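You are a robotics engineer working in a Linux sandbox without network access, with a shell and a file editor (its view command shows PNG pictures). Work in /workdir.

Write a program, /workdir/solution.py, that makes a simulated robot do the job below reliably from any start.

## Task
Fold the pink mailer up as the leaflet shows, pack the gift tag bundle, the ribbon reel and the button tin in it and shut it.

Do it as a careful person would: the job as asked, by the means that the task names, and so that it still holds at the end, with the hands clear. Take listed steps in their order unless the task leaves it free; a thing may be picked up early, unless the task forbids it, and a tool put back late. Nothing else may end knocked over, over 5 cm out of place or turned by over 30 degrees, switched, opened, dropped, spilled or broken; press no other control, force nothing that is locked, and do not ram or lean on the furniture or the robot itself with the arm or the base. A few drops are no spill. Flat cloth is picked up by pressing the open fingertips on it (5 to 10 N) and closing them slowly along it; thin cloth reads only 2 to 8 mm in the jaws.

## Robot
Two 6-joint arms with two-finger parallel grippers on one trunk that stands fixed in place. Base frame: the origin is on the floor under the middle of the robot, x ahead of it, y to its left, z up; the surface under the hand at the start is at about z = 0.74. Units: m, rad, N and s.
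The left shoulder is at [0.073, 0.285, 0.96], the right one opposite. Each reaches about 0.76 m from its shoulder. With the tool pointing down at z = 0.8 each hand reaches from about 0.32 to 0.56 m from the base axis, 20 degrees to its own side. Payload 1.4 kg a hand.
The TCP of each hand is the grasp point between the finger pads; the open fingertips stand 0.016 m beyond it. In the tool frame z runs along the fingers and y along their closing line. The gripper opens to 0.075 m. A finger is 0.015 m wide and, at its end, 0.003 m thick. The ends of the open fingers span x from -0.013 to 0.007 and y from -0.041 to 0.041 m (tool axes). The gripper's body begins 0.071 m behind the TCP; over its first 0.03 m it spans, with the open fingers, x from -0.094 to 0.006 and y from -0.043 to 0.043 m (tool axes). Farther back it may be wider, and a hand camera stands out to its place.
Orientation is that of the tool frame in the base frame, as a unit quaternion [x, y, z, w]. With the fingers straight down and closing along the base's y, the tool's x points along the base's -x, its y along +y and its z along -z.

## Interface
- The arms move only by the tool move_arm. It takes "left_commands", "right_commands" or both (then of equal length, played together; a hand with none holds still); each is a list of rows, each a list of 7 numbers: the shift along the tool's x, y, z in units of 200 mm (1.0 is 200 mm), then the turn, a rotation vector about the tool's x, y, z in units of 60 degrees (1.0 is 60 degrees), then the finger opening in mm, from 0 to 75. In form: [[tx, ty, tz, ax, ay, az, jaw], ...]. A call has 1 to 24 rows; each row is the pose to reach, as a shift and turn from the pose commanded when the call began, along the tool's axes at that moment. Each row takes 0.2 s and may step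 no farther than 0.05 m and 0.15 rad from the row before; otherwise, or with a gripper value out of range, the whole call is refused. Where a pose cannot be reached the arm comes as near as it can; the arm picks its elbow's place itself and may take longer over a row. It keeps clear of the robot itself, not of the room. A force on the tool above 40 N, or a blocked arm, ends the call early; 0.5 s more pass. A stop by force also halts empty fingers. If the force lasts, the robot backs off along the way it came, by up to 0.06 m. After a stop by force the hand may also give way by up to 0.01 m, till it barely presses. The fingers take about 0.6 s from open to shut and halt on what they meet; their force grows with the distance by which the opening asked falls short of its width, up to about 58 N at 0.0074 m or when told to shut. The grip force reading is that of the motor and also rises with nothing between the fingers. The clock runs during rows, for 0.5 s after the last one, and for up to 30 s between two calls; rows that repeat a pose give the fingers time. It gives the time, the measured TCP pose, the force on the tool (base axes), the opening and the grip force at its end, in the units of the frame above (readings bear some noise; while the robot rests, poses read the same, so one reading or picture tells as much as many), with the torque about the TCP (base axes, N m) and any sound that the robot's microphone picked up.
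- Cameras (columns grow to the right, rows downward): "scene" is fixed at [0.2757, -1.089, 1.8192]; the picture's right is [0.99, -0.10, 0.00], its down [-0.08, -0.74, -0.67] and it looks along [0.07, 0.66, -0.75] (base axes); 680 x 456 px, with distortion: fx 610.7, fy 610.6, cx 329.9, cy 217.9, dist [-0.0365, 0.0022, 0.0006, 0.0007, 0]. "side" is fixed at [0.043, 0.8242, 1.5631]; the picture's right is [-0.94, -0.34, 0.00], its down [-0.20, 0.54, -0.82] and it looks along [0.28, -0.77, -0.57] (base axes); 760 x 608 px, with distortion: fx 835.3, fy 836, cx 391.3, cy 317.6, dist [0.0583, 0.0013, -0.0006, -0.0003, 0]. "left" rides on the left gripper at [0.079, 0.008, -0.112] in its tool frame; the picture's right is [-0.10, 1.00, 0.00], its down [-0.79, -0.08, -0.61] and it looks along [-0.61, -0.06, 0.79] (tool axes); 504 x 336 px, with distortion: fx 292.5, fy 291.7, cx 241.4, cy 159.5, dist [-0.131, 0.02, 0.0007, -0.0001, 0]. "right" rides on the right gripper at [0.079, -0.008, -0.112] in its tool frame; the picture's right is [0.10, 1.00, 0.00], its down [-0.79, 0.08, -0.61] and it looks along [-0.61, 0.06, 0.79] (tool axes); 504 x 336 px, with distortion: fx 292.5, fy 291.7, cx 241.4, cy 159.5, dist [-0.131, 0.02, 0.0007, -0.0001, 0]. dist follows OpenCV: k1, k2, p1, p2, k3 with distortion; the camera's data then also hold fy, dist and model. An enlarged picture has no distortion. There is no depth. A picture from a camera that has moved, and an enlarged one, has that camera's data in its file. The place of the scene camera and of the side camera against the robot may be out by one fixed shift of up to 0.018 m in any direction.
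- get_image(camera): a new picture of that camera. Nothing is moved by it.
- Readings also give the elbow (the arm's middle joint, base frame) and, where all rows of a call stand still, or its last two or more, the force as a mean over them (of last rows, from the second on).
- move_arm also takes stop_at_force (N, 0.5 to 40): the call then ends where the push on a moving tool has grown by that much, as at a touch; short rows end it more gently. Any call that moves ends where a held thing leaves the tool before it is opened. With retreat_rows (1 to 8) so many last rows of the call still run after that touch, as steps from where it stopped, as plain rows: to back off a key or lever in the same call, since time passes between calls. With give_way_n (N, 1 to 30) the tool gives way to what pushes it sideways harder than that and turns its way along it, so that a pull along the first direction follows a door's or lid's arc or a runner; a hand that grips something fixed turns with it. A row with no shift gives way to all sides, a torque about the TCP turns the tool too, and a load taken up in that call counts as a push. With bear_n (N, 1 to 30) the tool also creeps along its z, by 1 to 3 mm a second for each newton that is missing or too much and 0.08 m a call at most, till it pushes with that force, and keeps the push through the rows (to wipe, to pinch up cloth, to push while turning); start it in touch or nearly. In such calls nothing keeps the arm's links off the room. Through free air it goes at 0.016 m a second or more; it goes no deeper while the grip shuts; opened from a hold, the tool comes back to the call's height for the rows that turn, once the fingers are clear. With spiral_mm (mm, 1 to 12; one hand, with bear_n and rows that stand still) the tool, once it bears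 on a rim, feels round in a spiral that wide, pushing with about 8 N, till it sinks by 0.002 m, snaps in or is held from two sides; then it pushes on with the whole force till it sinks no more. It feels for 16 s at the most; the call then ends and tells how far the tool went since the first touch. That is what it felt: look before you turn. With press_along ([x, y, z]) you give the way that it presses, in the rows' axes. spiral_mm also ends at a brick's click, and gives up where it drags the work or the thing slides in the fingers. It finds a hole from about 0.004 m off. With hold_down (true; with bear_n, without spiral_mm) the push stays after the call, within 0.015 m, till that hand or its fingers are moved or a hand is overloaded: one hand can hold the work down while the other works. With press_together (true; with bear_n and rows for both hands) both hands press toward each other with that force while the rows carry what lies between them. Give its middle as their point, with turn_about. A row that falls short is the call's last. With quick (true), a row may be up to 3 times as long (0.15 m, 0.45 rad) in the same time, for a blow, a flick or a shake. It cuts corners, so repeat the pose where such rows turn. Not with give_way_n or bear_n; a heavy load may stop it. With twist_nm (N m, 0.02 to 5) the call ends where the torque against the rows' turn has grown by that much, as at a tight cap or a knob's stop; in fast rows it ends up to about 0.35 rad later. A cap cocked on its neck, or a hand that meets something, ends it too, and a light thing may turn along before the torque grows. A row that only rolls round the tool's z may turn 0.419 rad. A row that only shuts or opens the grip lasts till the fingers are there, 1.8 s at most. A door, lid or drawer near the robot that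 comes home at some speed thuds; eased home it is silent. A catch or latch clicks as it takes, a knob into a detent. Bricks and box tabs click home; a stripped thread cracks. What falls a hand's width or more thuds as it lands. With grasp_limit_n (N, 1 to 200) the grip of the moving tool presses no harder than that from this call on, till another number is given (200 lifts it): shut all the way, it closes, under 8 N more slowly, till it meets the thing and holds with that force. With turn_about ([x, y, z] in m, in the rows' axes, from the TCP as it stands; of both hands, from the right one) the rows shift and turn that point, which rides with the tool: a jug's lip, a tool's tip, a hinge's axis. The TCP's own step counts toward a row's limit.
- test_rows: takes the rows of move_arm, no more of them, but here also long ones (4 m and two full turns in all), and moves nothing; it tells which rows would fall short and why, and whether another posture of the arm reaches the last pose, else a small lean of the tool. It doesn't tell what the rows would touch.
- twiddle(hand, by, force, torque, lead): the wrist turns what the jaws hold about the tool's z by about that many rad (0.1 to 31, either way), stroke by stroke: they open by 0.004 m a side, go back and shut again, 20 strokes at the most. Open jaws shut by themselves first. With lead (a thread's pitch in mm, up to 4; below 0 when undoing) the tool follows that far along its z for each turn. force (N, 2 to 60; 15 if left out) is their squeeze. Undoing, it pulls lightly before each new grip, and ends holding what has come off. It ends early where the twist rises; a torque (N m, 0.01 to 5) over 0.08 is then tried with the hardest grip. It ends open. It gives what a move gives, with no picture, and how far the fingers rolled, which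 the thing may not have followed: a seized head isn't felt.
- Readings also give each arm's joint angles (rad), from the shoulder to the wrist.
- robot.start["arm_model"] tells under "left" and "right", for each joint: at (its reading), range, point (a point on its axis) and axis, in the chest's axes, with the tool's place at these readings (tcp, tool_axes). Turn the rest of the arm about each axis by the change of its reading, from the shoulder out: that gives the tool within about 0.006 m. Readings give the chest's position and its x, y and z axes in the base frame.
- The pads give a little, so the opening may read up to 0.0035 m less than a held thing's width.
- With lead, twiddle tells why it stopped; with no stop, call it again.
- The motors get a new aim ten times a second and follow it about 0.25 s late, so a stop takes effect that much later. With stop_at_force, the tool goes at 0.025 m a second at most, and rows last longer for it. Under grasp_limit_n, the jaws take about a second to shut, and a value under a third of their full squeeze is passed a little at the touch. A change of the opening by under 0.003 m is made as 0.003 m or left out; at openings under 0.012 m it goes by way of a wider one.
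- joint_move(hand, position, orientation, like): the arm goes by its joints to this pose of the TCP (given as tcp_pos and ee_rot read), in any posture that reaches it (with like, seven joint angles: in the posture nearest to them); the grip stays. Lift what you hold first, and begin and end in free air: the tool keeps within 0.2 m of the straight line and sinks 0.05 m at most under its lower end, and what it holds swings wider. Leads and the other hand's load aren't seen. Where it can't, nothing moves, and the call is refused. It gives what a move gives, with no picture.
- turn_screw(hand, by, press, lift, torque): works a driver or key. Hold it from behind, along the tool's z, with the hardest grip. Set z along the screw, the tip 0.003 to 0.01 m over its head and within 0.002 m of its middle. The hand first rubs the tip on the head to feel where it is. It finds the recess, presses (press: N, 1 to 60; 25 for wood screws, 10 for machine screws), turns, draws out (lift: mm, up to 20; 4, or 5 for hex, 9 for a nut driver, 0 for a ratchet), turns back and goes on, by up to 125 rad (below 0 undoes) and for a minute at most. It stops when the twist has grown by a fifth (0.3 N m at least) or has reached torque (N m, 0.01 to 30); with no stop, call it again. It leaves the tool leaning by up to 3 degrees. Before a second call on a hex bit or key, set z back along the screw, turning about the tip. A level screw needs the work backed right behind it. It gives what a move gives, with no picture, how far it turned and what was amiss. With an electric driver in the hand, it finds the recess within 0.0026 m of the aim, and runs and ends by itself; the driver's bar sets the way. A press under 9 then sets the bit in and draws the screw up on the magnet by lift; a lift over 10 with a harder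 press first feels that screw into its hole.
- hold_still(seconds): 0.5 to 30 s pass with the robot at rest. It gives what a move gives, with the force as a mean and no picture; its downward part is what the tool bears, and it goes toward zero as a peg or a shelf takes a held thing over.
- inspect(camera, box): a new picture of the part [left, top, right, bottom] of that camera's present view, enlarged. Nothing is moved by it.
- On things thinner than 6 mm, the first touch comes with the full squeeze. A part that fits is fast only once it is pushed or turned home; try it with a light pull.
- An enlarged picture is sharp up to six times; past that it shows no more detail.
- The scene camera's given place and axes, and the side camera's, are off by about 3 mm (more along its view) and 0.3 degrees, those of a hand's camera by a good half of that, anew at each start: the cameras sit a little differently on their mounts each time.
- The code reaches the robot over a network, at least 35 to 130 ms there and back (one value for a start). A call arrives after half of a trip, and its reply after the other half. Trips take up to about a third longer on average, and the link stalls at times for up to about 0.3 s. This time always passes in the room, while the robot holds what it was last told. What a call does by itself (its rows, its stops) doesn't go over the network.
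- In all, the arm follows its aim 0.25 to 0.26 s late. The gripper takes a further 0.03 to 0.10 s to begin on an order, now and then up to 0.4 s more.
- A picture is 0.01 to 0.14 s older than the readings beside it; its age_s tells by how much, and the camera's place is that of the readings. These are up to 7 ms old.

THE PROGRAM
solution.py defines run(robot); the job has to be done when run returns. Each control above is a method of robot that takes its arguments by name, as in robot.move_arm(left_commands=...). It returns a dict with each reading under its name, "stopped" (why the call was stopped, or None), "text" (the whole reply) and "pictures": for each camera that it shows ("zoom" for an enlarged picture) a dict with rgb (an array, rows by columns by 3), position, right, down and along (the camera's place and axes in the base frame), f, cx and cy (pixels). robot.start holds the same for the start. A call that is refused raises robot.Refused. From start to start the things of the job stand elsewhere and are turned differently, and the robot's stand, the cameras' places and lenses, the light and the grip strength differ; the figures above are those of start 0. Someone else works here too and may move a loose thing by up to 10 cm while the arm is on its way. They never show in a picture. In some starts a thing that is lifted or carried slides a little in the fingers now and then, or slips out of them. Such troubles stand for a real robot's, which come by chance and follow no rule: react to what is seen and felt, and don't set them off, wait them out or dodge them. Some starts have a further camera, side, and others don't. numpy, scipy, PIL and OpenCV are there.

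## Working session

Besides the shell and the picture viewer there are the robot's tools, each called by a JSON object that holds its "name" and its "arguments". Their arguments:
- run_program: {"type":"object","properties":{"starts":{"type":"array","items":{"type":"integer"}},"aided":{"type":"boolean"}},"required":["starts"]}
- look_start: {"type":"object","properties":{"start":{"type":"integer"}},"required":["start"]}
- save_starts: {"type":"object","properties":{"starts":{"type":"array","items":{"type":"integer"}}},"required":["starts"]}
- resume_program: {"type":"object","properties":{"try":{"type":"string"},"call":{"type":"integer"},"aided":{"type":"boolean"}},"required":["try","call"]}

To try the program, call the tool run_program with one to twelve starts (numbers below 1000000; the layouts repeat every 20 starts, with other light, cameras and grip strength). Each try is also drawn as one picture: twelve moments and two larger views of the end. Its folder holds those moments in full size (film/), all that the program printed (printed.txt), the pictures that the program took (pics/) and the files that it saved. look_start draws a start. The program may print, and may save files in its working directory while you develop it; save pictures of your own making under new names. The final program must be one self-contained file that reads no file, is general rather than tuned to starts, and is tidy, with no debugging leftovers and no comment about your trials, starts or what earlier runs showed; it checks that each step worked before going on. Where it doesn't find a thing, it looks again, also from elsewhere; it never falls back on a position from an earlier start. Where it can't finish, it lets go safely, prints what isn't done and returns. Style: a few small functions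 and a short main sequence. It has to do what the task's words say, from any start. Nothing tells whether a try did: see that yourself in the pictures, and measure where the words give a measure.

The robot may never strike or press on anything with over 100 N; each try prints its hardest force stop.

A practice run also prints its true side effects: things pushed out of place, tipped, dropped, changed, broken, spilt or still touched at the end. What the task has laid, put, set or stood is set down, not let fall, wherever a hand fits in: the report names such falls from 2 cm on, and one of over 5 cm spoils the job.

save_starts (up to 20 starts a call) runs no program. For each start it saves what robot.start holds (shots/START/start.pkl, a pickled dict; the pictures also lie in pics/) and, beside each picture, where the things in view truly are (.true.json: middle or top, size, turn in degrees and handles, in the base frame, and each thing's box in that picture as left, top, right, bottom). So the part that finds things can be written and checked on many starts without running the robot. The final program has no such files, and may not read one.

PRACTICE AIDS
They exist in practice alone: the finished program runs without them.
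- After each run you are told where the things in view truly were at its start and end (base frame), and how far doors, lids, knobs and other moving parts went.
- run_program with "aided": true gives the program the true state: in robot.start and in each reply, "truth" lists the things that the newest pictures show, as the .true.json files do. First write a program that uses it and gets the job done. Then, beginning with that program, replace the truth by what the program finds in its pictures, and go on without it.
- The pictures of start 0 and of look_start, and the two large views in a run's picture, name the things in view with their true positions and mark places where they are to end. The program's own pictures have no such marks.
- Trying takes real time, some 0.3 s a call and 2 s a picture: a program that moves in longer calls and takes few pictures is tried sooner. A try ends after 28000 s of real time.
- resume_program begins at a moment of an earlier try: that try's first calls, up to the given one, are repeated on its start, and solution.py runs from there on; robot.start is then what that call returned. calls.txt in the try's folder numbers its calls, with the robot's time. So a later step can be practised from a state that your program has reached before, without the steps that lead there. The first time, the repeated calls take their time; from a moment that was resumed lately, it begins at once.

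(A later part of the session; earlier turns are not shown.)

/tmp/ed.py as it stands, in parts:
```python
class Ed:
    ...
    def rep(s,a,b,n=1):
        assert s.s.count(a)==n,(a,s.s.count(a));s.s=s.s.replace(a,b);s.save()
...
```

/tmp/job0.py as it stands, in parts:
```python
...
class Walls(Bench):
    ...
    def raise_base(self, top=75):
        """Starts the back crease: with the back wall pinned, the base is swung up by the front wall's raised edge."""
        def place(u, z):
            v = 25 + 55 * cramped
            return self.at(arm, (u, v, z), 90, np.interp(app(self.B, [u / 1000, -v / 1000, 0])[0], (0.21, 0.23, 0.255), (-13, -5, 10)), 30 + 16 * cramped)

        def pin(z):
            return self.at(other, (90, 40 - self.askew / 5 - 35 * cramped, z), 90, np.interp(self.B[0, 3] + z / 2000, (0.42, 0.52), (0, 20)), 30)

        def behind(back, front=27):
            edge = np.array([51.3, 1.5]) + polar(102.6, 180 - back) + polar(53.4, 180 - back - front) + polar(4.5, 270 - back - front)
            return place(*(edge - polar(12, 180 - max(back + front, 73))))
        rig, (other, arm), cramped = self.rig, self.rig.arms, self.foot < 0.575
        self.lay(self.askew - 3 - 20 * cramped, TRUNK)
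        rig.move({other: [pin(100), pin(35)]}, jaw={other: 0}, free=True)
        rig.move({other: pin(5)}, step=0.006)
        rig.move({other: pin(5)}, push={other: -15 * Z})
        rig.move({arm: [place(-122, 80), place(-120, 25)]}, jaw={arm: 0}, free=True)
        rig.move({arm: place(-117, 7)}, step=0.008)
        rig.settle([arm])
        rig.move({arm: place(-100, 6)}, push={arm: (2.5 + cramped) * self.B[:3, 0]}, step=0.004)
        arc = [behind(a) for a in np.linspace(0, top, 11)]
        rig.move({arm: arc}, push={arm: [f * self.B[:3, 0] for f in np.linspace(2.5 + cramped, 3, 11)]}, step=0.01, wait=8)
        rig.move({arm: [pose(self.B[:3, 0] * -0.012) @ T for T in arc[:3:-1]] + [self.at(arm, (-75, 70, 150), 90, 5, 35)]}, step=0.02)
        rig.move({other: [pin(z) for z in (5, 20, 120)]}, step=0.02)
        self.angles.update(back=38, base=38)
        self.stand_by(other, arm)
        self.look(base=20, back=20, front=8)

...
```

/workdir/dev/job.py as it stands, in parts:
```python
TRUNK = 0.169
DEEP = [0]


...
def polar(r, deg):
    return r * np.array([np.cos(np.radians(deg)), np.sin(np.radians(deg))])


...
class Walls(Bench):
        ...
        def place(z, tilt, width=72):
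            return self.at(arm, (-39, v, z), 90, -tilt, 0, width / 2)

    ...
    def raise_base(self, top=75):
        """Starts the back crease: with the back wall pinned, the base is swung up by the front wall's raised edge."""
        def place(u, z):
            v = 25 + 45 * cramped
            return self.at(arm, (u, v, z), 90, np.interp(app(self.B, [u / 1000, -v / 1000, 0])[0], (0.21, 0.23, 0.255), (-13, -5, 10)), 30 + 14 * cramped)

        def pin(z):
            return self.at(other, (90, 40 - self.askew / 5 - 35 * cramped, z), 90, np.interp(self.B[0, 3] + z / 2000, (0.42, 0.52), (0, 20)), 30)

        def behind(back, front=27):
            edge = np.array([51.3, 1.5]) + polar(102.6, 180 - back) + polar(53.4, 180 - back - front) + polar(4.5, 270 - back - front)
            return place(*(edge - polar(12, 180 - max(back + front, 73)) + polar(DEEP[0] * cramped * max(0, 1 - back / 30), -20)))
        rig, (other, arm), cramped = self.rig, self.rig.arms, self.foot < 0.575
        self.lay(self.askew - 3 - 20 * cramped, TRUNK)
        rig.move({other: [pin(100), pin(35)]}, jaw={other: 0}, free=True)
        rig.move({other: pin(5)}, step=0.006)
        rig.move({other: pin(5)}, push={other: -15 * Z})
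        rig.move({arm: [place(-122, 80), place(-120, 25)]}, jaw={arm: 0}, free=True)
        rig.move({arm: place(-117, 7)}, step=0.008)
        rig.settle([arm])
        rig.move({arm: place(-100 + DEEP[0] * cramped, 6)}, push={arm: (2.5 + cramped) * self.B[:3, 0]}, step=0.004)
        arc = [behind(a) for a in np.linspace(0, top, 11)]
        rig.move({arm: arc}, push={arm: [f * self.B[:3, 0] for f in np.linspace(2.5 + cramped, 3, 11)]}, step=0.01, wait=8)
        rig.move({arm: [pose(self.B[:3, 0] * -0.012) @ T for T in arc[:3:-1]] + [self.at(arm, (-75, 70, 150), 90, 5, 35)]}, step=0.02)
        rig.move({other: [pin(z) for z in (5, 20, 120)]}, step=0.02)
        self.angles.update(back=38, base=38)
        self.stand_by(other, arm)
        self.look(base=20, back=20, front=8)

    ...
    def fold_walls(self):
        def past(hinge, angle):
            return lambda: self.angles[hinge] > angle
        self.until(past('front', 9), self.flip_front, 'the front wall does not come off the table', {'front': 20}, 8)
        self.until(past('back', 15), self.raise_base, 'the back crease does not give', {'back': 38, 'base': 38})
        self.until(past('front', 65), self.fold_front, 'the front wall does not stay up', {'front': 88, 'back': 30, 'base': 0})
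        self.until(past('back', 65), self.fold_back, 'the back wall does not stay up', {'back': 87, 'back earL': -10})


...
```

```bash
cd /workdir/dev; cat > e1.py <<'E'
from ed import Ed
j=Ed('job.py')
j.rep("\nDEEP = [0]","")
j.rep("place(-100 + DEEP[0] * cramped, 6)","place(-100, 6)")
j.rep(" + polar(DEEP[0] * cramped * max(0, 1 - back / 30), -20)","")
j.rep("'the back crease does not give', {'back': 38, 'base': 38})","'the back crease does not give', {'back': 38, 'base': 38}, 5)")
E
python3 e1.py; grep -n "DEEP" *.py | grep -v "^x9\|^e1"; diff /tmp/job0.py job.py; ./mk.sh final; python3 -m pyflakes ../solution.py 2>/dev/null; python3 dry.py 0.555 | tail -2; python3 dry.py 0.66 | tail -1; mkdir -p old/v104; cp core.py box.py vis.py items.py cal.py job.py main.py old/v104/; wc ../solution.py
```

```text
258,259c258,259
<             v = 25 + 55 * cramped
<             return self.at(arm, (u, v, z), 90, np.interp(app(self.B, [u / 1000, -v / 1000, 0])[0], (0.21, 0.23, 0.255), (-13, -5, 10)), 30 + 16 * cramped)
---
>             v = 25 + 45 * cramped
>             return self.at(arm, (u, v, z), 90, np.interp(app(self.B, [u / 1000, -v / 1000, 0])[0], (0.21, 0.23, 0.255), (-13, -5, 10)), 30 + 14 * cramped)
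341c341
<         self.until(past('back', 15), self.raise_base, 'the back crease does not give', {'back': 38, 'base': 38})
---
>         self.until(past('back', 15), self.raise_base, 'the back crease does not give', {'back': 38, 'base': 38}, 5)
lower_lid                  box=11(Rfinger:lid [ -8. -25. 146.])
rows 3093.0 -> 618.6 s
rows 2859.0 -> 571.8000000000001 s
 1680 11275 85577 ../solution.py
```

{"name": "run_program", "arguments": {"starts": [5012,5013,5014,5015,5016,5017,5018,5019,5020,5021,5022,5026]}}

```text
start 5012: the program ran to its end; ended at 797 s after 608 calls; force stops 0; side effects: none; picture: runs/104_start5012/film.png
truly, at the start (base frame, m): pink mailer middle [0.432, 0.024, 0.741], turned -67.0 degrees; gift tag bundle middle [0.373, 0.301, 0.748], turned -13.0 degrees; pink mailer inside top [0.435, 0.026, 0.743], turned -67.0 degrees; ribbon reel middle [0.617, -0.293, 0.748], turned -128.0 degrees; button tin middle [0.396, -0.285, 0.748], turned -16.0 degrees; pink mailer left front ear middle [0.317, 0.097, 0.741], turned to -0.0 degrees (shut 90.0, open 0.0); pink mailer right front ear middle [0.406, -0.109, 0.741], turned to -0.0 degrees (shut 90.0, open 0.0); pink mailer left outer wall middle [0.384, 0.134, 0.741], turned to -0.0 degrees (shut 90.0, open 0.0); pink mailer left wall top middle [0.372, 0.162, 0.741], turned to -0.0 degrees (shut 90.0, open 0.0); pink mailer left inner wall middle [0.361, 0.188, 0.741], turned to -0.0 degrees (shut 90.0, open 0.0); pink mailer front wall middle [0.36, -0.007, 0.741], turned to 0.0 degrees (shut 90.0, open 0.0); pink mailer left back ear middle [0.458, 0.157, 0.741], turned to 0.0 degrees (shut 90.0, open 0.0); pink mailer right outer wall middle [0.479, -0.086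, 0.741], turned to -0.0 degrees (shut 90.0, open 0.0); pink mailer right wall top middle [0.491, -0.114, 0.741], turned to -0.0 degrees (shut 90.0, open 0.0); pink mailer right inner wall middle [0.502, -0.14, 0.741], turned to 0.0 degrees (shut 90.0, open 0.0); pink mailer back wall middle [0.503, 0.055, 0.741], turned to -0.0 degrees (shut 90.0, open 0.0)
truly, at the end (base frame, m): pink mailer middle [0.449, 0.002, 0.741], turned -89.0 degrees; pink mailer left wall top middle [0.447, 0.092, 0.795], turned to 82.5 degrees (shut 90.0, open 0.0); pink mailer right wall top middle [0.45, -0.088, 0.795], turned to 89.0 degrees (shut 90.0, open 0.0); pink mailer right outer wall middle [0.45, -0.092, 0.768], turned to 89.5 degrees (shut 90.0, open 0.0); pink mailer left outer wall middle [0.447, 0.095, 0.768], turned to 89.5 degrees (shut 90.0, open 0.0); pink mailer left front ear middle [0.418, 0.091, 0.767], turned to 89.4 degrees (shut 90.0, open 0.0); pink mailer left inner wall middle [0.447, 0.088, 0.77], turned to 96.6 degrees (shut 90.0, open 0.0); pink mailer right inner wall middle [0.45, -0.085, 0.769], turned to 90.2 degrees (shut 90.0, open 0.0); pink mailer right lid wing middle [0.45, -0.078, 0.773], turned to 97.3 degrees (shut 90.0, open 0.0); pink mailer left lid wing middle [0.448, 0.081, 0.774], turned to 97.5 degrees (shut 90.0, open 0.0); pink mailer lid middle [0.449, 0.002, 0.792], turned to 90.9 degrees (shut 90.0, open 0.0); pink mailer tuck flap middle [0.4, 0.001, 0.767], turned to 88.6 degrees (shut 90.0, open 0.0); pink mailer front wall middle [0.397, 0.001, 0.768], turned to 89.1 degrees (shut 90.0, open 0.0); pink mailer back wall middle [0.5, 0.003, 0.768], turned to 91.4 degrees (shut 90.0, open 0.0); mailer leaflet middle [0.793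, 0.02, 0.873], turned -89.0 degrees; tape dispenser middle [0.828, -0.37, 0.776], turned -76.0 degrees
truly, parts that move: pink mailer left front ear turns from 90 (shut) to 0 (open) degrees: -0 at the start, -52.3 to 162.4 on the way, 89.4 at the end; pink mailer right front ear turns from 90 (shut) to 0 (open) degrees: -0 at the start, -52.3 to 161.3 on the way, 89.4 at the end; pink mailer left outer wall turns from 90 (shut) to 0 (open) degrees: -0 at the start, -0 to 90.4 on the way, 89.5 at the end; pink mailer left wall top turns from 90 (shut) to 0 (open) degrees: -0 at the start, -0 to 99.3 on the way, 82.5 at the end; pink mailer left inner wall turns from 90 (shut) to 0 (open) degrees: -0 at the start, -0 to 109.8 on the way, 96.6 at the end; pink mailer front wall turns from 90 (shut) to 0 (open) degrees: 0 at the start, 0 to 154.6 on the way, 89.1 at the end; pink mailer left back ear turns from 90 (shut) to 0 (open) degrees: 0 at the start, -36.2 to 153.7 on the way, 89.4 at the end; pink mailer right outer wall turns from 90 (shut) to 0 (open) degrees: -0 at the start, -0.2 to 90.5 on the way, 89.5 at the end

start 5013: the program ran to its end; ended at 798 s after 596 calls; force stops 0; side effects: none; picture: runs/104_start5013/film.png
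truly, at the start (base frame, m): pink mailer middle [0.382, 0.0, 0.741], turned -118.0 degrees; gift tag bundle middle [0.508, 0.306, 0.748], turned 60.0 degrees; pink mailer inside top [0.386, -0.002, 0.743], turned -118.0 degrees; ribbon reel middle [0.377, -0.276, 0.748], turned -35.0 degrees; button tin middle [0.462, -0.257, 0.748], turned 83.0 degrees; pink mailer right wall top middle [0.311, -0.132, 0.741], turned to 0.0 degrees (shut 90.0, open 0.0); pink mailer right outer wall middle [0.325, -0.106, 0.741], turned to -0.0 degrees (shut 90.0, open 0.0); pink mailer right inner wall middle [0.297, -0.158, 0.741], turned to 0.0 degrees (shut 90.0, open 0.0); pink mailer left front ear middle [0.368, 0.135, 0.741], turned to -0.0 degrees (shut 90.0, open 0.0); pink mailer front wall middle [0.314, 0.037, 0.741], turned to 0.0 degrees (shut 90.0, open 0.0); pink mailer right front ear middle [0.262, -0.063, 0.741], turned to -0.0 degrees (shut 90.0, open 0.0); pink mailer right back ear middle [0.397, -0.135, 0.741], turned to 0.0 degrees (shut 90.0, open 0.0); pink mailer left outer wall middle [0.439, 0.105, 0.741], turned to -0.0 degrees (shut 90.0, open 0.0); pink mailer left wall top middle [0.453, 0.132, 0.741], turned to -0.0 degrees (shut 90.0, open 0.0); pink mailer left inner wall middle [0.467, 0.157, 0.741], turned to 0.0 degrees (shut 90.0, open 0.0); pink mailer back wall middle [0.451, -0.037, 0.741], turned to -0.0 degrees (shut 90.0, open 0.0)
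truly, at the end (base frame, m): pink mailer middle [0.434, -0.001, 0.741], turned -91.0 degrees; pink mailer left wall top middle [0.436, 0.089, 0.795], turned to 84.1 degrees (shut 90.0, open 0.0); pink mailer right wall top middle [0.432, -0.091, 0.795], turned to 85.0 degrees (shut 90.0, open 0.0); pink mailer left outer wall middle [0.436, 0.093, 0.768], turned to 89.5 degrees (shut 90.0, open 0.0); pink mailer right outer wall middle [0.432, -0.094, 0.768], turned to 89.5 degrees (shut 90.0, open 0.0); pink mailer right front ear middle [0.402, -0.09, 0.767], turned to 89.4 degrees (shut 90.0, open 0.0); pink mailer left front ear middle [0.406, 0.09, 0.767], turned to 89.4 degrees (shut 90.0, open 0.0); pink mailer left inner wall middle [0.436, 0.086, 0.77], turned to 95.1 degrees (shut 90.0, open 0.0); pink mailer right inner wall middle [0.432, -0.087, 0.769], turned to 94.2 degrees (shut 90.0, open 0.0); pink mailer left lid wing middle [0.436, 0.079, 0.773], turned to 97.0 degrees (shut 90.0, open 0.0); pink mailer right lid wing middle [0.432, -0.08, 0.773], turned to 97.4 degrees (shut 90.0, open 0.0); pink mailer lid middle [0.434, -0.001, 0.792], turned to 91.1 degrees (shut 90.0, open 0.0); pink mailer tuck flap middle [0.385, 0.0, 0.767], turned to 88.5 degrees (shut 90.0, open 0.0); pink mailer front wall middle [0.382, 0.0, 0.768], turned to 89.1 degrees (shut 90.0, open 0.0); pink mailer back wall middle [0.485, -0.002, 0.768], turned to 91.4 degrees (shut 90.0, open 0.0); mailer leaflet middle [0.749, 0.005, 0.873], turned -90.0 degrees
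truly, parts that move: pink mailer right wall top turns from 90 (shut) to 0 (open) degrees: 0 at the start, 0 to 98.9 on the way, 85 at the end; pink mailer right outer wall turns from 90 (shut) to 0 (open) degrees: -0 at the start, -0.7 to 90.5 on the way, 89.5 at the end; pink mailer right inner wall turns from 90 (shut) to 0 (open) degrees: 0 at the start, 0 to 100.8 on the way, 94.2 at the end; pink mailer left front ear turns from 90 (shut) to 0 (open) degrees: -0 at the start, -50.6 to 156.3 on the way, 89.4 at the end; pink mailer front wall turns from 90 (shut) to 0 (open) degrees: 0 at the start, 0 to 154.1 on the way, 89.1 at the end; pink mailer right front ear turns from 90 (shut) to 0 (open) degrees: -0 at the start, -50.6 to 161.1 on the way, 89.4 at the end; pink mailer right back ear turns from 90 (shut) to 0 (open) degrees: 0 at the start, -20.1 to 157 on the way, 89.4 at the end; pink mailer left outer wall turns from 90 (shut) to 0 (open) degrees: -0 at the start, -0.6 to 90.5 on the way, 89.5 at the end

start 5014: the program ran to its end; ended at 808 s after 558 calls; force stops 0; side effects: none; picture: runs/104_start5014/film.png
truly, at the start (base frame, m): pink mailer middle [0.426, -0.118, 0.741], turned -80.0 degrees; gift tag bundle middle [0.508, 0.2, 0.748], turned -51.0 degrees; pink mailer inside top [0.43, -0.117, 0.743], turned -80.0 degrees; ribbon reel middle [0.472, -0.445, 0.748], turned 38.0 degrees; button tin middle [0.36, -0.365, 0.748], turned -28.0 degrees; pink mailer left front ear middle [0.332, -0.02, 0.741], turned to -0.0 degrees (shut 90.0, open 0.0); pink mailer right front ear middle [0.369, -0.241, 0.741], turned to -0.0 degrees (shut 90.0, open 0.0); pink mailer left wall top middle [0.401, 0.03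, 0.741], turned to -0.0 degrees (shut 90.0, open 0.0); pink mailer left inner wall middle [0.396, 0.059, 0.741], turned to -0.0 degrees (shut 90.0, open 0.0); pink mailer left outer wall middle [0.406, 0.001, 0.741], turned to -0.0 degrees (shut 90.0, open 0.0); pink mailer right wall top middle [0.451, -0.265, 0.741], turned to -0.0 degrees (shut 90.0, open 0.0); pink mailer right inner wall middle [0.455, -0.294, 0.741], turned to 0.0 degrees (shut 90.0, open 0.0); pink mailer front wall middle [0.349, -0.131, 0.741], turned to 0.0 degrees (shut 90.0, open 0.0); pink mailer right outer wall middle [0.446, -0.236, 0.741], turned to -0.0 degrees (shut 90.0, open 0.0); pink mailer left back ear middle [0.483, 0.006, 0.741], turned to 0.0 degrees (shut 90.0, open 0.0); pink mailer right back ear middle [0.52, -0.216, 0.741], turned to 0.0 degrees (shut 90.0, open 0.0)
truly, at the end (base frame, m): pink mailer middle [0.436, -0.008, 0.741], turned -90.0 degrees; pink mailer right wall top middle [0.437, -0.098, 0.795], turned to 82.9 degrees (shut 90.0, open 0.0); pink mailer left wall top middle [0.435, 0.082, 0.795], turned to 83.6 degrees (shut 90.0, open 0.0); pink mailer right outer wall middle [0.437, -0.102, 0.768], turned to 89.5 degrees (shut 90.0, open 0.0); pink mailer right front ear middle [0.407, -0.098, 0.767], turned to 89.4 degrees (shut 90.0, open 0.0); pink mailer left outer wall middle [0.435, 0.085, 0.768], turned to 89.5 degrees (shut 90.0, open 0.0); pink mailer left front ear middle [0.406, 0.082, 0.767], turned to 89.4 degrees (shut 90.0, open 0.0); pink mailer right inner wall middle [0.437, -0.094, 0.77], turned to 96.2 degrees (shut 90.0, open 0.0); pink mailer left inner wall middle [0.435, 0.078, 0.77], turned to 95.5 degrees (shut 90.0,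 open 0.0); pink mailer right lid wing middle [0.437, -0.087, 0.773], turned to 98.0 degrees (shut 90.0, open 0.0); pink mailer left lid wing middle [0.436, 0.071, 0.773], turned to 97.7 degrees (shut 90.0, open 0.0); pink mailer lid middle [0.436, -0.008, 0.792], turned to 91.0 degrees (shut 90.0, open 0.0); pink mailer tuck flap middle [0.387, -0.008, 0.767], turned to 88.5 degrees (shut 90.0, open 0.0); pink mailer front wall middle [0.384, -0.008, 0.768], turned to 89.0 degrees (shut 90.0, open 0.0); pink mailer back wall middle [0.487, -0.008, 0.768], turned to 91.4 degrees (shut 90.0, open 0.0); mailer leaflet middle [0.799, -0.095, 0.873], turned -90.0 degrees
truly, parts that move: pink mailer left front ear turns from 90 (shut) to 0 (open) degrees: -0 at the start, -52.5 to 162.7 on the way, 89.4 at the end; pink mailer right front ear turns from 90 (shut) to 0 (open) degrees: -0 at the start, -52.5 to 159.8 on the way, 89.4 at the end; pink mailer left wall top turns from 90 (shut) to 0 (open) degrees: -0 at the start, -0 to 99.3 on the way, 83.6 at the end; pink mailer left inner wall turns from 90 (shut) to 0 (open) degrees: -0 at the start, -0 to 108.3 on the way, 95.5 at the end; pink mailer left outer wall turns from 90 (shut) to 0 (open) degrees: -0 at the start, -0.2 to 90.4 on the way, 89.5 at the end; pink mailer right wall top turns from 90 (shut) to 0 (open) degrees: -0 at the start, -0 to 98.8 on the way, 82.9 at the end; pink mailer right inner wall turns from 90 (shut) to 0 (open) degrees: 0 at the start, 0 to 109.1 on the way, 96.2 at the end; pink mailer front wall turns from 90 (shut) to 0 (open) degrees: 0 at the start, 0 to 154.7 on the way, 89 at the end

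start 5015: the program ran to its end; ended at 827 s after 591 calls; force stops 0; side effects: none; picture: runs/104_start5015/film.png
truly, at the start (base frame, m): pink mailer middle [0.335, 0.102, 0.741], turned -80.0 degrees; gift tag bundle middle [0.433, 0.305, 0.748], turned 99.0 degrees; pink mailer inside top [0.339, 0.102, 0.743], turned -80.0 degrees; ribbon reel middle [0.457, -0.144, 0.748], turned 95.0 degrees; button tin middle [0.476, -0.279, 0.748], turned 139.0 degrees; pink mailer left back ear middle [0.391, 0.226, 0.741], turned to 0.0 degrees (shut 90.0, open 0.0); pink mailer left outer wall middle [0.314, 0.22, 0.741], turned to -0.0 degrees (shut 90.0, open 0.0); pink mailer back wall middle [0.412, 0.115, 0.741], turned to -0.0 degrees (shut 90.0, open 0.0); pink mailer left wall top middle [0.309, 0.249, 0.741], turned to 0.0 degrees (shut 90.0, open 0.0); pink mailer left inner wall middle [0.304, 0.278, 0.741], turned to 0.0 degrees (shut 90.0, open 0.0); pink mailer left front ear middle [0.24, 0.199, 0.741], turned to -0.0 degrees (shut 90.0, open 0.0); pink mailer left lid wing middle [0.47, 0.228, 0.741], turned to 0.0 degrees (shut 90.0, open 0.0); pink mailer front wall middle [0.259, 0.088, 0.741], turned to -0.0 degrees (shut 90.0, open 0.0); pink mailer lid middle [0.487, 0.129, 0.741], turned to -0.0 degrees (shut 90.0, open 0.0); pink mailer right front ear middle [0.279, -0.022, 0.741], turned to -0.0 degrees (shut 90.0, open 0.0); pink mailer right wall top middle [0.361, -0.046, 0.741], turned to -0.0 degrees (shut 90.0, open 0.0)
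truly, at the end (base frame, m): pink mailer middle [0.441, -0.001, 0.741], turned -89.0 degrees; button tin middle [0.436, -0.044, 0.751], turned -133.0 degrees; pink mailer right wall top middle [0.443, -0.091, 0.795], turned to 83.2 degrees (shut 90.0, open 0.0); pink mailer left wall top middle [0.439, 0.09, 0.795], turned to 82.5 degrees (shut 90.0, open 0.0); pink mailer right outer wall middle [0.443, -0.094, 0.768], turned to 89.5 degrees (shut 90.0, open 0.0); pink mailer left outer wall middle [0.439, 0.093, 0.768], turned to 89.5 degrees (shut 90.0, open 0.0); pink mailer left front ear middle [0.41, 0.089, 0.767], turned to 89.4 degrees (shut 90.0, open 0.0); pink mailer right inner wall middle [0.443, -0.087, 0.77], turned to 96.0 degrees (shut 90.0, open 0.0); pink mailer left inner wall middle [0.439, 0.086, 0.77], turned to 96.7 degrees (shut 90.0, open 0.0); pink mailer right lid wing middle [0.443, -0.08, 0.773], turned to 97.7 degrees (shut 90.0, open 0.0); pink mailer left lid wing middle [0.44, 0.081, 0.773], turned to 91.6 degrees (shut 90.0, open 0.0); pink mailer right back ear middle [0.472, -0.09, 0.766], turned to 89.4 degrees (shut 90.0, open 0.0); pink mailer lid middle [0.441, -0.001, 0.792], turned to 91.3 degrees (shut 90.0, open 0.0); pink mailer tuck flap middle [0.392, -0.002, 0.767], turned to 88.2 degrees (shut 90.0, open 0.0); pink mailer front wall middle [0.389, -0.002, 0.768], turned to 89.3 degrees (shut 90.0, open 0.0); pink mailer back wall middle [0.492, 0.0, 0.768], turned to 91.2 degrees (shut 90.0, open 0.0)
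truly, parts that move: pink mailer left back ear turns from 90 (shut) to 0 (open) degrees: 0 at the start, -38.9 to 150.7 on the way, 89.4 at the end; pink mailer left outer wall turns from 90 (shut) to 0 (open) degrees: -0 at the start, -0.5 to 90.5 on the way, 89.5 at the end; pink mailer back wall turns from 90 (shut) to 0 (open) degrees: -0 at the start, -0 to 150 on the way, 91.2 at the end; pink mailer left wall top turns from 90 (shut) to 0 (open) degrees: 0 at the start, 0 to 99.2 on the way, 82.5 at the end; pink mailer left inner wall turns from 90 (shut) to 0 (open) degrees: 0 at the start, 0 to 110 on the way, 96.7 at the end; pink mailer left front ear turns from 90 (shut) to 0 (open) degrees: -0 at the start, -51.3 to 162.7 on the way, 89.4 at the end; pink mailer left lid wing turns from 90 (shut) to 0 (open) degrees: 0 at the start, -24.2 to 163.8 on the way, 91.6 at the end; pink mailer front wall turns from 90 (shut) to 0 (open) degrees: -0 at the start, -0 to 154.3 on the way, 89.3 at the end

start 5016: the program ran to its end; ended at 791 s after 550 calls; force stops 0; side effects: none; picture: runs/104_start5016/film.png
truly, at the start (base frame, m): pink mailer middle [0.388, -0.094, 0.741], turned -91.0 degrees; gift tag bundle middle [0.528, 0.182, 0.748], turned -65.0 degrees; pink mailer inside top [0.392, -0.094, 0.743], turned -91.0 degrees; ribbon reel middle [0.42, -0.431, 0.748], turned 16.0 degrees; button tin middle [0.571, -0.375, 0.748], turned -22.0 degrees; pink mailer right front ear middle [0.309, -0.204, 0.741], turned to -0.0 degrees (shut 90.0, open 0.0); pink mailer left front ear middle [0.315, 0.02, 0.741], turned to -0.0 degrees (shut 90.0, open 0.0); pink mailer right wall top middle [0.385, -0.244, 0.741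], turned to -0.0 degrees (shut 90.0, open 0.0); pink mailer right outer wall middle [0.385, -0.214, 0.741], turned to -0.0 degrees (shut 90.0, open 0.0); pink mailer right inner wall middle [0.384, -0.273, 0.741], turned to 0.0 degrees (shut 90.0, open 0.0); pink mailer left outer wall middle [0.392, 0.026, 0.741], turned to -0.0 degrees (shut 90.0, open 0.0); pink mailer front wall middle [0.311, -0.092, 0.741], turned to 0.0 degrees (shut 90.0, open 0.0); pink mailer left wall top middle [0.392, 0.056, 0.741], turned to -0.0 degrees (shut 90.0, open 0.0); pink mailer left inner wall middle [0.393, 0.085, 0.741], turned to -0.0 degrees (shut 90.0, open 0.0); pink mailer right back ear middle [0.462, -0.208, 0.741], turned to 0.0 degrees (shut 90.0, open 0.0); pink mailer left back ear middle [0.468, 0.016, 0.741], turned to 0.0 degrees (shut 90.0, open 0.0)
truly, at the end (base frame, m): pink mailer middle [0.435, 0.004, 0.741], turned -88.0 degrees; pink mailer left wall top middle [0.432, 0.094, 0.795], turned to 83.7 degrees (shut 90.0, open 0.0); pink mailer right wall top middle [0.439, -0.086, 0.794], turned to 92.6 degrees (shut 90.0, open 0.0); pink mailer left outer wall middle [0.432, 0.097, 0.768], turned to 89.5 degrees (shut 90.0, open 0.0); pink mailer right outer wall middle [0.439, -0.09, 0.768], turned to 89.5 degrees (shut 90.0, open 0.0); pink mailer left front ear middle [0.403, 0.093, 0.767], turned to 89.4 degrees (shut 90.0, open 0.0); pink mailer left inner wall middle [0.432, 0.09, 0.77], turned to 95.5 degrees (shut 90.0, open 0.0); pink mailer right inner wall middle [0.439, -0.083, 0.768], turned to 86.6 degrees (shut 90.0, open 0.0); pink mailer left lid wing middle [0.433, 0.083, 0.773], turned to 97.6 degrees (shut 90.0, open 0.0); pink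 mailer right lid wing middle [0.439, -0.076, 0.773], turned to 97.2 degrees (shut 90.0, open 0.0); pink mailer lid middle [0.436, 0.004, 0.792], turned to 91.0 degrees (shut 90.0, open 0.0); pink mailer front wall middle [0.384, 0.002, 0.768], turned to 89.0 degrees (shut 90.0, open 0.0); pink mailer back wall middle [0.486, 0.006, 0.768], turned to 91.4 degrees (shut 90.0, open 0.0); mailer leaflet middle [0.742, -0.104, 0.873], turned -93.0 degrees; ball of twine middle [0.763, 0.305, 0.775], turned -90.0 degrees
truly, parts that move: pink mailer right front ear turns from 90 (shut) to 0 (open) degrees: -0 at the start, -49.4 to 162.6 on the way, 89.4 at the end; pink mailer left front ear turns from 90 (shut) to 0 (open) degrees: -0 at the start, -49.4 to 160.2 on the way, 89.4 at the end; pink mailer right wall top turns from 90 (shut) to 0 (open) degrees: -0 at the start, -0 to 98.9 on the way, 92.6 at the end; pink mailer right outer wall turns from 90 (shut) to 0 (open) degrees: -0 at the start, -0.3 to 90.5 on the way, 89.5 at the end; pink mailer right inner wall turns from 90 (shut) to 0 (open) degrees: 0 at the start, -0.1 to 113.6 on the way, 86.6 at the end; pink mailer left outer wall turns from 90 (shut) to 0 (open) degrees: -0 at the start, -0 to 90.5 on the way, 89.5 at the end; pink mailer front wall turns from 90 (shut) to 0 (open) degrees: 0 at the start, 0 to 153.8 on the way, 89 at the end; pink mailer left wall top turns from 90 (shut) to 0 (open) degrees: -0 at the start, -0 to 99.3 on the way, 83.7 at the end

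start 5017: the program ran to its end; ended at 974 s after 747 calls; force stops 1, the hardest at 40 N; side effects: none; picture: runs/104_start5017/film.png
truly, at the start (base frame, m): pink mailer middle [0.398, 0.02, 0.741], turned -106.0 degrees; gift tag bundle middle [0.631, 0.214, 0.748], turned 74.0 degrees; pink mailer inside top [0.402, 0.019, 0.743], turned -106.0 degrees; ribbon reel middle [0.407, -0.301, 0.748], turned -34.0 degrees; button tin middle [0.663, -0.326, 0.748], turned 83.0 degrees; pink mailer right inner wall middle [0.35, -0.152, 0.741], turned to -0.0 degrees (shut 90.0, open 0.0); pink mailer right wall top middle [0.358, -0.124, 0.741], turned to -0.0 degrees (shut 90.0, open 0.0); pink mailer right outer wall middle [0.366, -0.096, 0.741], turned to -0.0 degrees (shut 90.0, open 0.0); pink mailer right back ear middle [0.442, -0.109, 0.741], turned to 0.0 degrees (shut 90.0, open 0.0); pink mailer right front ear middle [0.294, -0.067, 0.741], turned to -0.0 degrees (shut 90.0, open 0.0); pink mailer right lid wing middle [0.52, -0.119, 0.741], turned to 0.0 degrees (shut 90.0, open 0.0); pink mailer back wall middle [0.473, -0.001, 0.741], turned to -0.0 degrees (shut 90.0, open 0.0); pink mailer front wall middle [0.323, 0.041, 0.741], turned to 0.0 degrees (shut 90.0, open 0.0); pink mailer lid middle [0.547, -0.022, 0.741], turned to -0.0 degrees (shut 90.0, open 0.0); pink mailer left inner wall middle [0.446, 0.192, 0.741], turned to -0.0 degrees (shut 90.0, open 0.0); pink mailer left front ear middle [0.355, 0.149, 0.741], turned to -0.0 degrees (shut 90.0, open 0.0)
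truly, at the end (base frame, m): pink mailer middle [0.454, -0.007, 0.741], turned -92.0 degrees; pink mailer right wall top middle [0.452, -0.097, 0.795], turned to 83.0 degrees (shut 90.0, open 0.0); pink mailer left wall top middle [0.457, 0.083, 0.795], turned to 84.1 degrees (shut 90.0, open 0.0); pink mailer right outer wall middle [0.452, -0.101, 0.768], turned to 89.5 degrees (shut 90.0, open 0.0); pink mailer right front ear middle [0.422, -0.096, 0.767], turned to 89.4 degrees (shut 90.0, open 0.0); pink mailer left outer wall middle [0.457, 0.086, 0.768], turned to 89.5 degrees (shut 90.0, open 0.0); pink mailer right inner wall middle [0.452, -0.093, 0.77], turned to 96.2 degrees (shut 90.0, open 0.0); pink mailer left front ear middle [0.428, 0.084, 0.767], turned to 89.4 degrees (shut 90.0, open 0.0); pink mailer left inner wall middle [0.457, 0.079, 0.77], turned to 95.1 degrees (shut 90.0, open 0.0); pink mailer right lid wing middle [0.453, -0.087, 0.774], turned to 97.0 degrees (shut 90.0, open 0.0); pink mailer left lid wing middle [0.457, 0.073, 0.774], turned to 97.1 degrees (shut 90.0, open 0.0); pink mailer lid middle [0.455, -0.007, 0.793], turned to 90.8 degrees (shut 90.0, open 0.0); pink mailer tuck flap middle [0.406, -0.006, 0.768], turned to 88.7 degrees (shut 90.0, open 0.0); pink mailer front wall middle [0.403, -0.006, 0.768], turned to 89.3 degrees (shut 90.0, open 0.0); pink mailer back wall middle [0.505, -0.009, 0.768], turned to 91.2 degrees (shut 90.0, open 0.0); mailer leaflet middle [0.794, -0.006, 0.873], turned -90.0 degrees
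truly, parts that move: pink mailer right inner wall turns from 90 (shut) to 0 (open) degrees: -0 at the start, -0.1 to 102.7 on the way, 96.2 at the end; pink mailer right wall top turns from 90 (shut) to 0 (open) degrees: -0 at the start, -0 to 99 on the way, 83 at the end; pink mailer right outer wall turns from 90 (shut) to 0 (open) degrees: -0 at the start, -0.1 to 90.5 on the way, 89.5 at the end; pink mailer right back ear turns from 90 (shut) to 0 (open) degrees: 0 at the start, -21.9 to 152.8 on the way, 89.4 at the end; pink mailer right front ear turns from 90 (shut) to 0 (open) degrees: -0 at the start, -52.1 to 160.4 on the way, 89.4 at the end; pink mailer right lid wing turns from 90 (shut) to 0 (open) degrees: 0 at the start, 0 to 172 on the way, 97 at the end; pink mailer back wall turns from 90 (shut) to 0 (open) degrees: -0 at the start, -0 to 149.7 on the way, 91.2 at the end; pink mailer front wall turns from 90 (shut) to 0 (open) degrees: 0 at the start, 0 to 154.6 on the way, 89.3 at the end

start 5018: the program ran to its end; ended at 882 s after 695 calls; force stops 0; side effects: none; picture: runs/104_start5018/film.png
truly, at the start (base frame, m): pink mailer middle [0.274, 0.033, 0.741], turned -74.0 degrees; gift tag bundle middle [0.354, 0.294, 0.748], turned 140.0 degrees; pink mailer inside top [0.278, 0.034, 0.743], turned -74.0 degrees; ribbon reel middle [0.241, -0.234, 0.748], turned 152.0 degrees; button tin middle [0.258, -0.353, 0.748], turned 28.0 degrees; pink mailer right inner wall middle [0.325, -0.138, 0.741], turned to 0.0 degrees (shut 90.0, open 0.0); pink mailer left back ear middle [0.316, 0.163, 0.741], turned to 0.0 degrees (shut 90.0, open 0.0); pink mailer back wall middle [0.349, 0.055, 0.741], turned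 to -0.0 degrees (shut 90.0, open 0.0); pink mailer right wall top middle [0.316, -0.11, 0.741], turned to -0.0 degrees (shut 90.0, open 0.0); pink mailer left outer wall middle [0.241, 0.149, 0.741], turned to -0.0 degrees (shut 90.0, open 0.0); pink mailer right outer wall middle [0.308, -0.082, 0.741], turned to -0.0 degrees (shut 90.0, open 0.0); pink mailer left lid wing middle [0.395, 0.174, 0.741], turned to 0.0 degrees (shut 90.0, open 0.0); pink mailer right back ear middle [0.379, -0.053, 0.741], turned to 0.0 degrees (shut 90.0, open 0.0); pink mailer left wall top middle [0.232, 0.177, 0.741], turned to -0.0 degrees (shut 90.0, open 0.0); pink mailer lid middle [0.423, 0.077, 0.741], turned to -0.0 degrees (shut 90.0, open 0.0); pink mailer left inner wall middle [0.224, 0.205, 0.741], turned to -0.0 degrees (shut 90.0, open 0.0)
truly, at the end (base frame, m): pink mailer middle [0.412, -0.007, 0.741], turned -88.0 degrees; pink mailer left wall top middle [0.409, 0.083, 0.794], turned to 94.0 degrees (shut 90.0, open 0.0); pink mailer right wall top middle [0.415, -0.097, 0.795], turned to 81.2 degrees (shut 90.0, open 0.0); pink mailer left outer wall middle [0.409, 0.086, 0.768], turned to 89.5 degrees (shut 90.0, open 0.0); pink mailer left front ear middle [0.38, 0.082, 0.767], turned to 89.4 degrees (shut 90.0, open 0.0); pink mailer right outer wall middle [0.416, -0.101, 0.768], turned to 89.5 degrees (shut 90.0, open 0.0); pink mailer left inner wall middle [0.409, 0.079, 0.768], turned to 85.2 degrees (shut 90.0, open 0.0); pink mailer left lid wing middle [0.41, 0.072, 0.774], turned to 97.7 degrees (shut 90.0, open 0.0); pink mailer right inner wall middle [0.415, -0.094, 0.77], turned to 97.9 degrees (shut 90.0, open 0.0); pink mailer lid middle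 [0.413, -0.007, 0.792], turned to 90.9 degrees (shut 90.0, open 0.0); pink mailer tuck flap middle [0.363, -0.009, 0.767], turned to 88.6 degrees (shut 90.0, open 0.0); pink mailer front wall middle [0.36, -0.009, 0.768], turned to 89.0 degrees (shut 90.0, open 0.0); pink mailer back wall middle [0.463, -0.005, 0.768], turned to 91.4 degrees (shut 90.0, open 0.0); mailer leaflet middle [0.654, 0.007, 0.873], turned -90.0 degrees; tape dispenser middle [0.678, -0.37, 0.776], turned -76.0 degrees; ball of twine middle [0.663, 0.405, 0.775], turned -90.0 degrees
truly, parts that move: pink mailer right inner wall turns from 90 (shut) to 0 (open) degrees: 0 at the start, 0 to 109.7 on the way, 97.9 at the end; pink mailer left back ear turns from 90 (shut) to 0 (open) degrees: 0 at the start, -36.7 to 153.1 on the way, 89.4 at the end; pink mailer back wall turns from 90 (shut) to 0 (open) degrees: -0 at the start, -0 to 150.1 on the way, 91.4 at the end; pink mailer right wall top turns from 90 (shut) to 0 (open) degrees: -0 at the start, -0 to 99.1 on the way, 81.2 at the end; pink mailer left outer wall turns from 90 (shut) to 0 (open) degrees: -0 at the start, -0.1 to 90.5 on the way, 89.5 at the end; pink mailer right outer wall turns from 90 (shut) to 0 (open) degrees: -0 at the start, -0.1 to 90.5 on the way, 89.5 at the end; pink mailer left lid wing turns from 90 (shut) to 0 (open) degrees: 0 at the start, -17.3 to 172 on the way, 97.7 at the end; pink mailer right back ear turns from 90 (shut) to 0 (open) degrees: 0 at the start, -21.7 to 153.6 on the way, 89.4 at the end

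start 5019: the program ran to its end; ended at 910 s after 657 calls; force stops 0; side effects: none; picture: runs/104_start5019/film.png
truly, at the start (base frame, m): pink mailer middle [0.366, 0.072, 0.741], turned -89.0 degrees; gift tag bundle middle [0.468, 0.291, 0.748], turned 164.0 degrees; pink mailer inside top [0.37, 0.072, 0.743], turned -89.0 degrees; ribbon reel middle [0.29, -0.251, 0.748], turned -34.0 degrees; button tin middle [0.565, -0.272, 0.748], turned -165.0 degrees; pink mailer left front ear middle [0.288, 0.183, 0.741], turned to -0.0 degrees (shut 90.0, open 0.0); pink mailer front wall middle [0.288, 0.071, 0.741], turned to 0.0 degrees (shut 90.0, open 0.0); pink mailer left outer wall middle [0.364, 0.192, 0.741], turned to -0.0 degrees (shut 90.0, open 0.0); pink mailer left wall top middle [0.364, 0.222, 0.741], turned to -0.0 degrees (shut 90.0, open 0.0); pink mailer right inner wall middle [0.369, -0.107, 0.741], turned to 0.0 degrees (shut 90.0, open 0.0); pink mailer right wall top middle [0.368, -0.078, 0.741], turned to -0.0 degrees (shut 90.0, open 0.0); pink mailer left inner wall middle [0.363, 0.251, 0.741], turned to -0.0 degrees (shut 90.0, open 0.0); pink mailer right front ear middle [0.291, -0.041, 0.741], turned to -0.0 degrees (shut 90.0, open 0.0); pink mailer right outer wall middle [0.368, -0.048, 0.741], turned to -0.0 degrees (shut 90.0, open 0.0); pink mailer left back ear middle [0.441, 0.185, 0.741], turned to 0.0 degrees (shut 90.0, open 0.0); pink mailer back wall middle [0.444, 0.073, 0.741], turned to -0.0 degrees (shut 90.0, open 0.0)
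truly, at the end (base frame, m): pink mailer middle [0.431, -0.006, 0.741], turned -87.0 degrees; pink mailer left wall top middle [0.426, 0.084, 0.795], turned to 84.5 degrees (shut 90.0, open 0.0); pink mailer right wall top middle [0.437, -0.096, 0.795], turned to 86.3 degrees (shut 90.0, open 0.0); pink mailer left outer wall middle [0.426, 0.088, 0.768], turned to 89.5 degrees (shut 90.0, open 0.0); pink mailer right outer wall middle [0.437, -0.099, 0.768], turned to 89.5 degrees (shut 90.0, open 0.0); pink mailer right front ear middle [0.407, -0.097, 0.767], turned to 89.4 degrees (shut 90.0, open 0.0); pink mailer left inner wall middle [0.426, 0.08, 0.769], turned to 94.6 degrees (shut 90.0, open 0.0); pink mailer right inner wall middle [0.436, -0.092, 0.769], turned to 92.9 degrees (shut 90.0, open 0.0); pink mailer left lid wing middle [0.427, 0.074, 0.773], turned to 97.8 degrees (shut 90.0, open 0.0); pink mailer right lid wing middle [0.437, -0.085, 0.773], turned to 97.6 degrees (shut 90.0, open 0.0); pink mailer lid middle [0.432, -0.006, 0.792], turned to 91.1 degrees (shut 90.0, open 0.0); pink mailer front wall middle [0.38, -0.009, 0.768], turned to 89.2 degrees (shut 90.0, open 0.0); pink mailer back wall middle [0.482, -0.003, 0.768], turned to 91.3 degrees (shut 90.0, open 0.0); mailer leaflet middle [0.749, 0.055, 0.873], turned -90.0 degrees; tape dispenser middle [0.778, -0.32, 0.776], turned -76.0 degrees; cage side middle [0.443, -0.643, 0.8], turned -90.0 degrees
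truly, parts that move: pink mailer left front ear turns from 90 (shut) to 0 (open) degrees: -0 at the start, -52.6 to 163 on the way, 89.4 at the end; pink mailer front wall turns from 90 (shut) to 0 (open) degrees: 0 at the start, 0 to 154.7 on the way, 89.2 at the end; pink mailer left outer wall turns from 90 (shut) to 0 (open) degrees: -0 at the start, -0 to 90.5 on the way, 89.5 at the end; pink mailer left wall top turns from 90 (shut) to 0 (open) degrees: -0 at the start, -0 to 99 on the way, 84.5 at the end; pink mailer right inner wall turns from 90 (shut) to 0 (open) degrees: 0 at the start, 0 to 102.3 on the way, 92.9 at the end; pink mailer right wall top turns from 90 (shut) to 0 (open) degrees: -0 at the start, -0 to 98.9 on the way, 86.3 at the end; pink mailer left inner wall turns from 90 (shut) to 0 (open) degrees: -0 at the start, -0 to 102.6 on the way, 94.6 at the end; pink mailer right front ear turns from 90 (shut) to 0 (open) degrees: -0 at the start, -52.6 to 162.2 on the way, 89.4 at the end

start 5020: the program ran to its end; ended at 810 s after 519 calls; force stops 0; side effects: none; picture: runs/104_start5020/film.png
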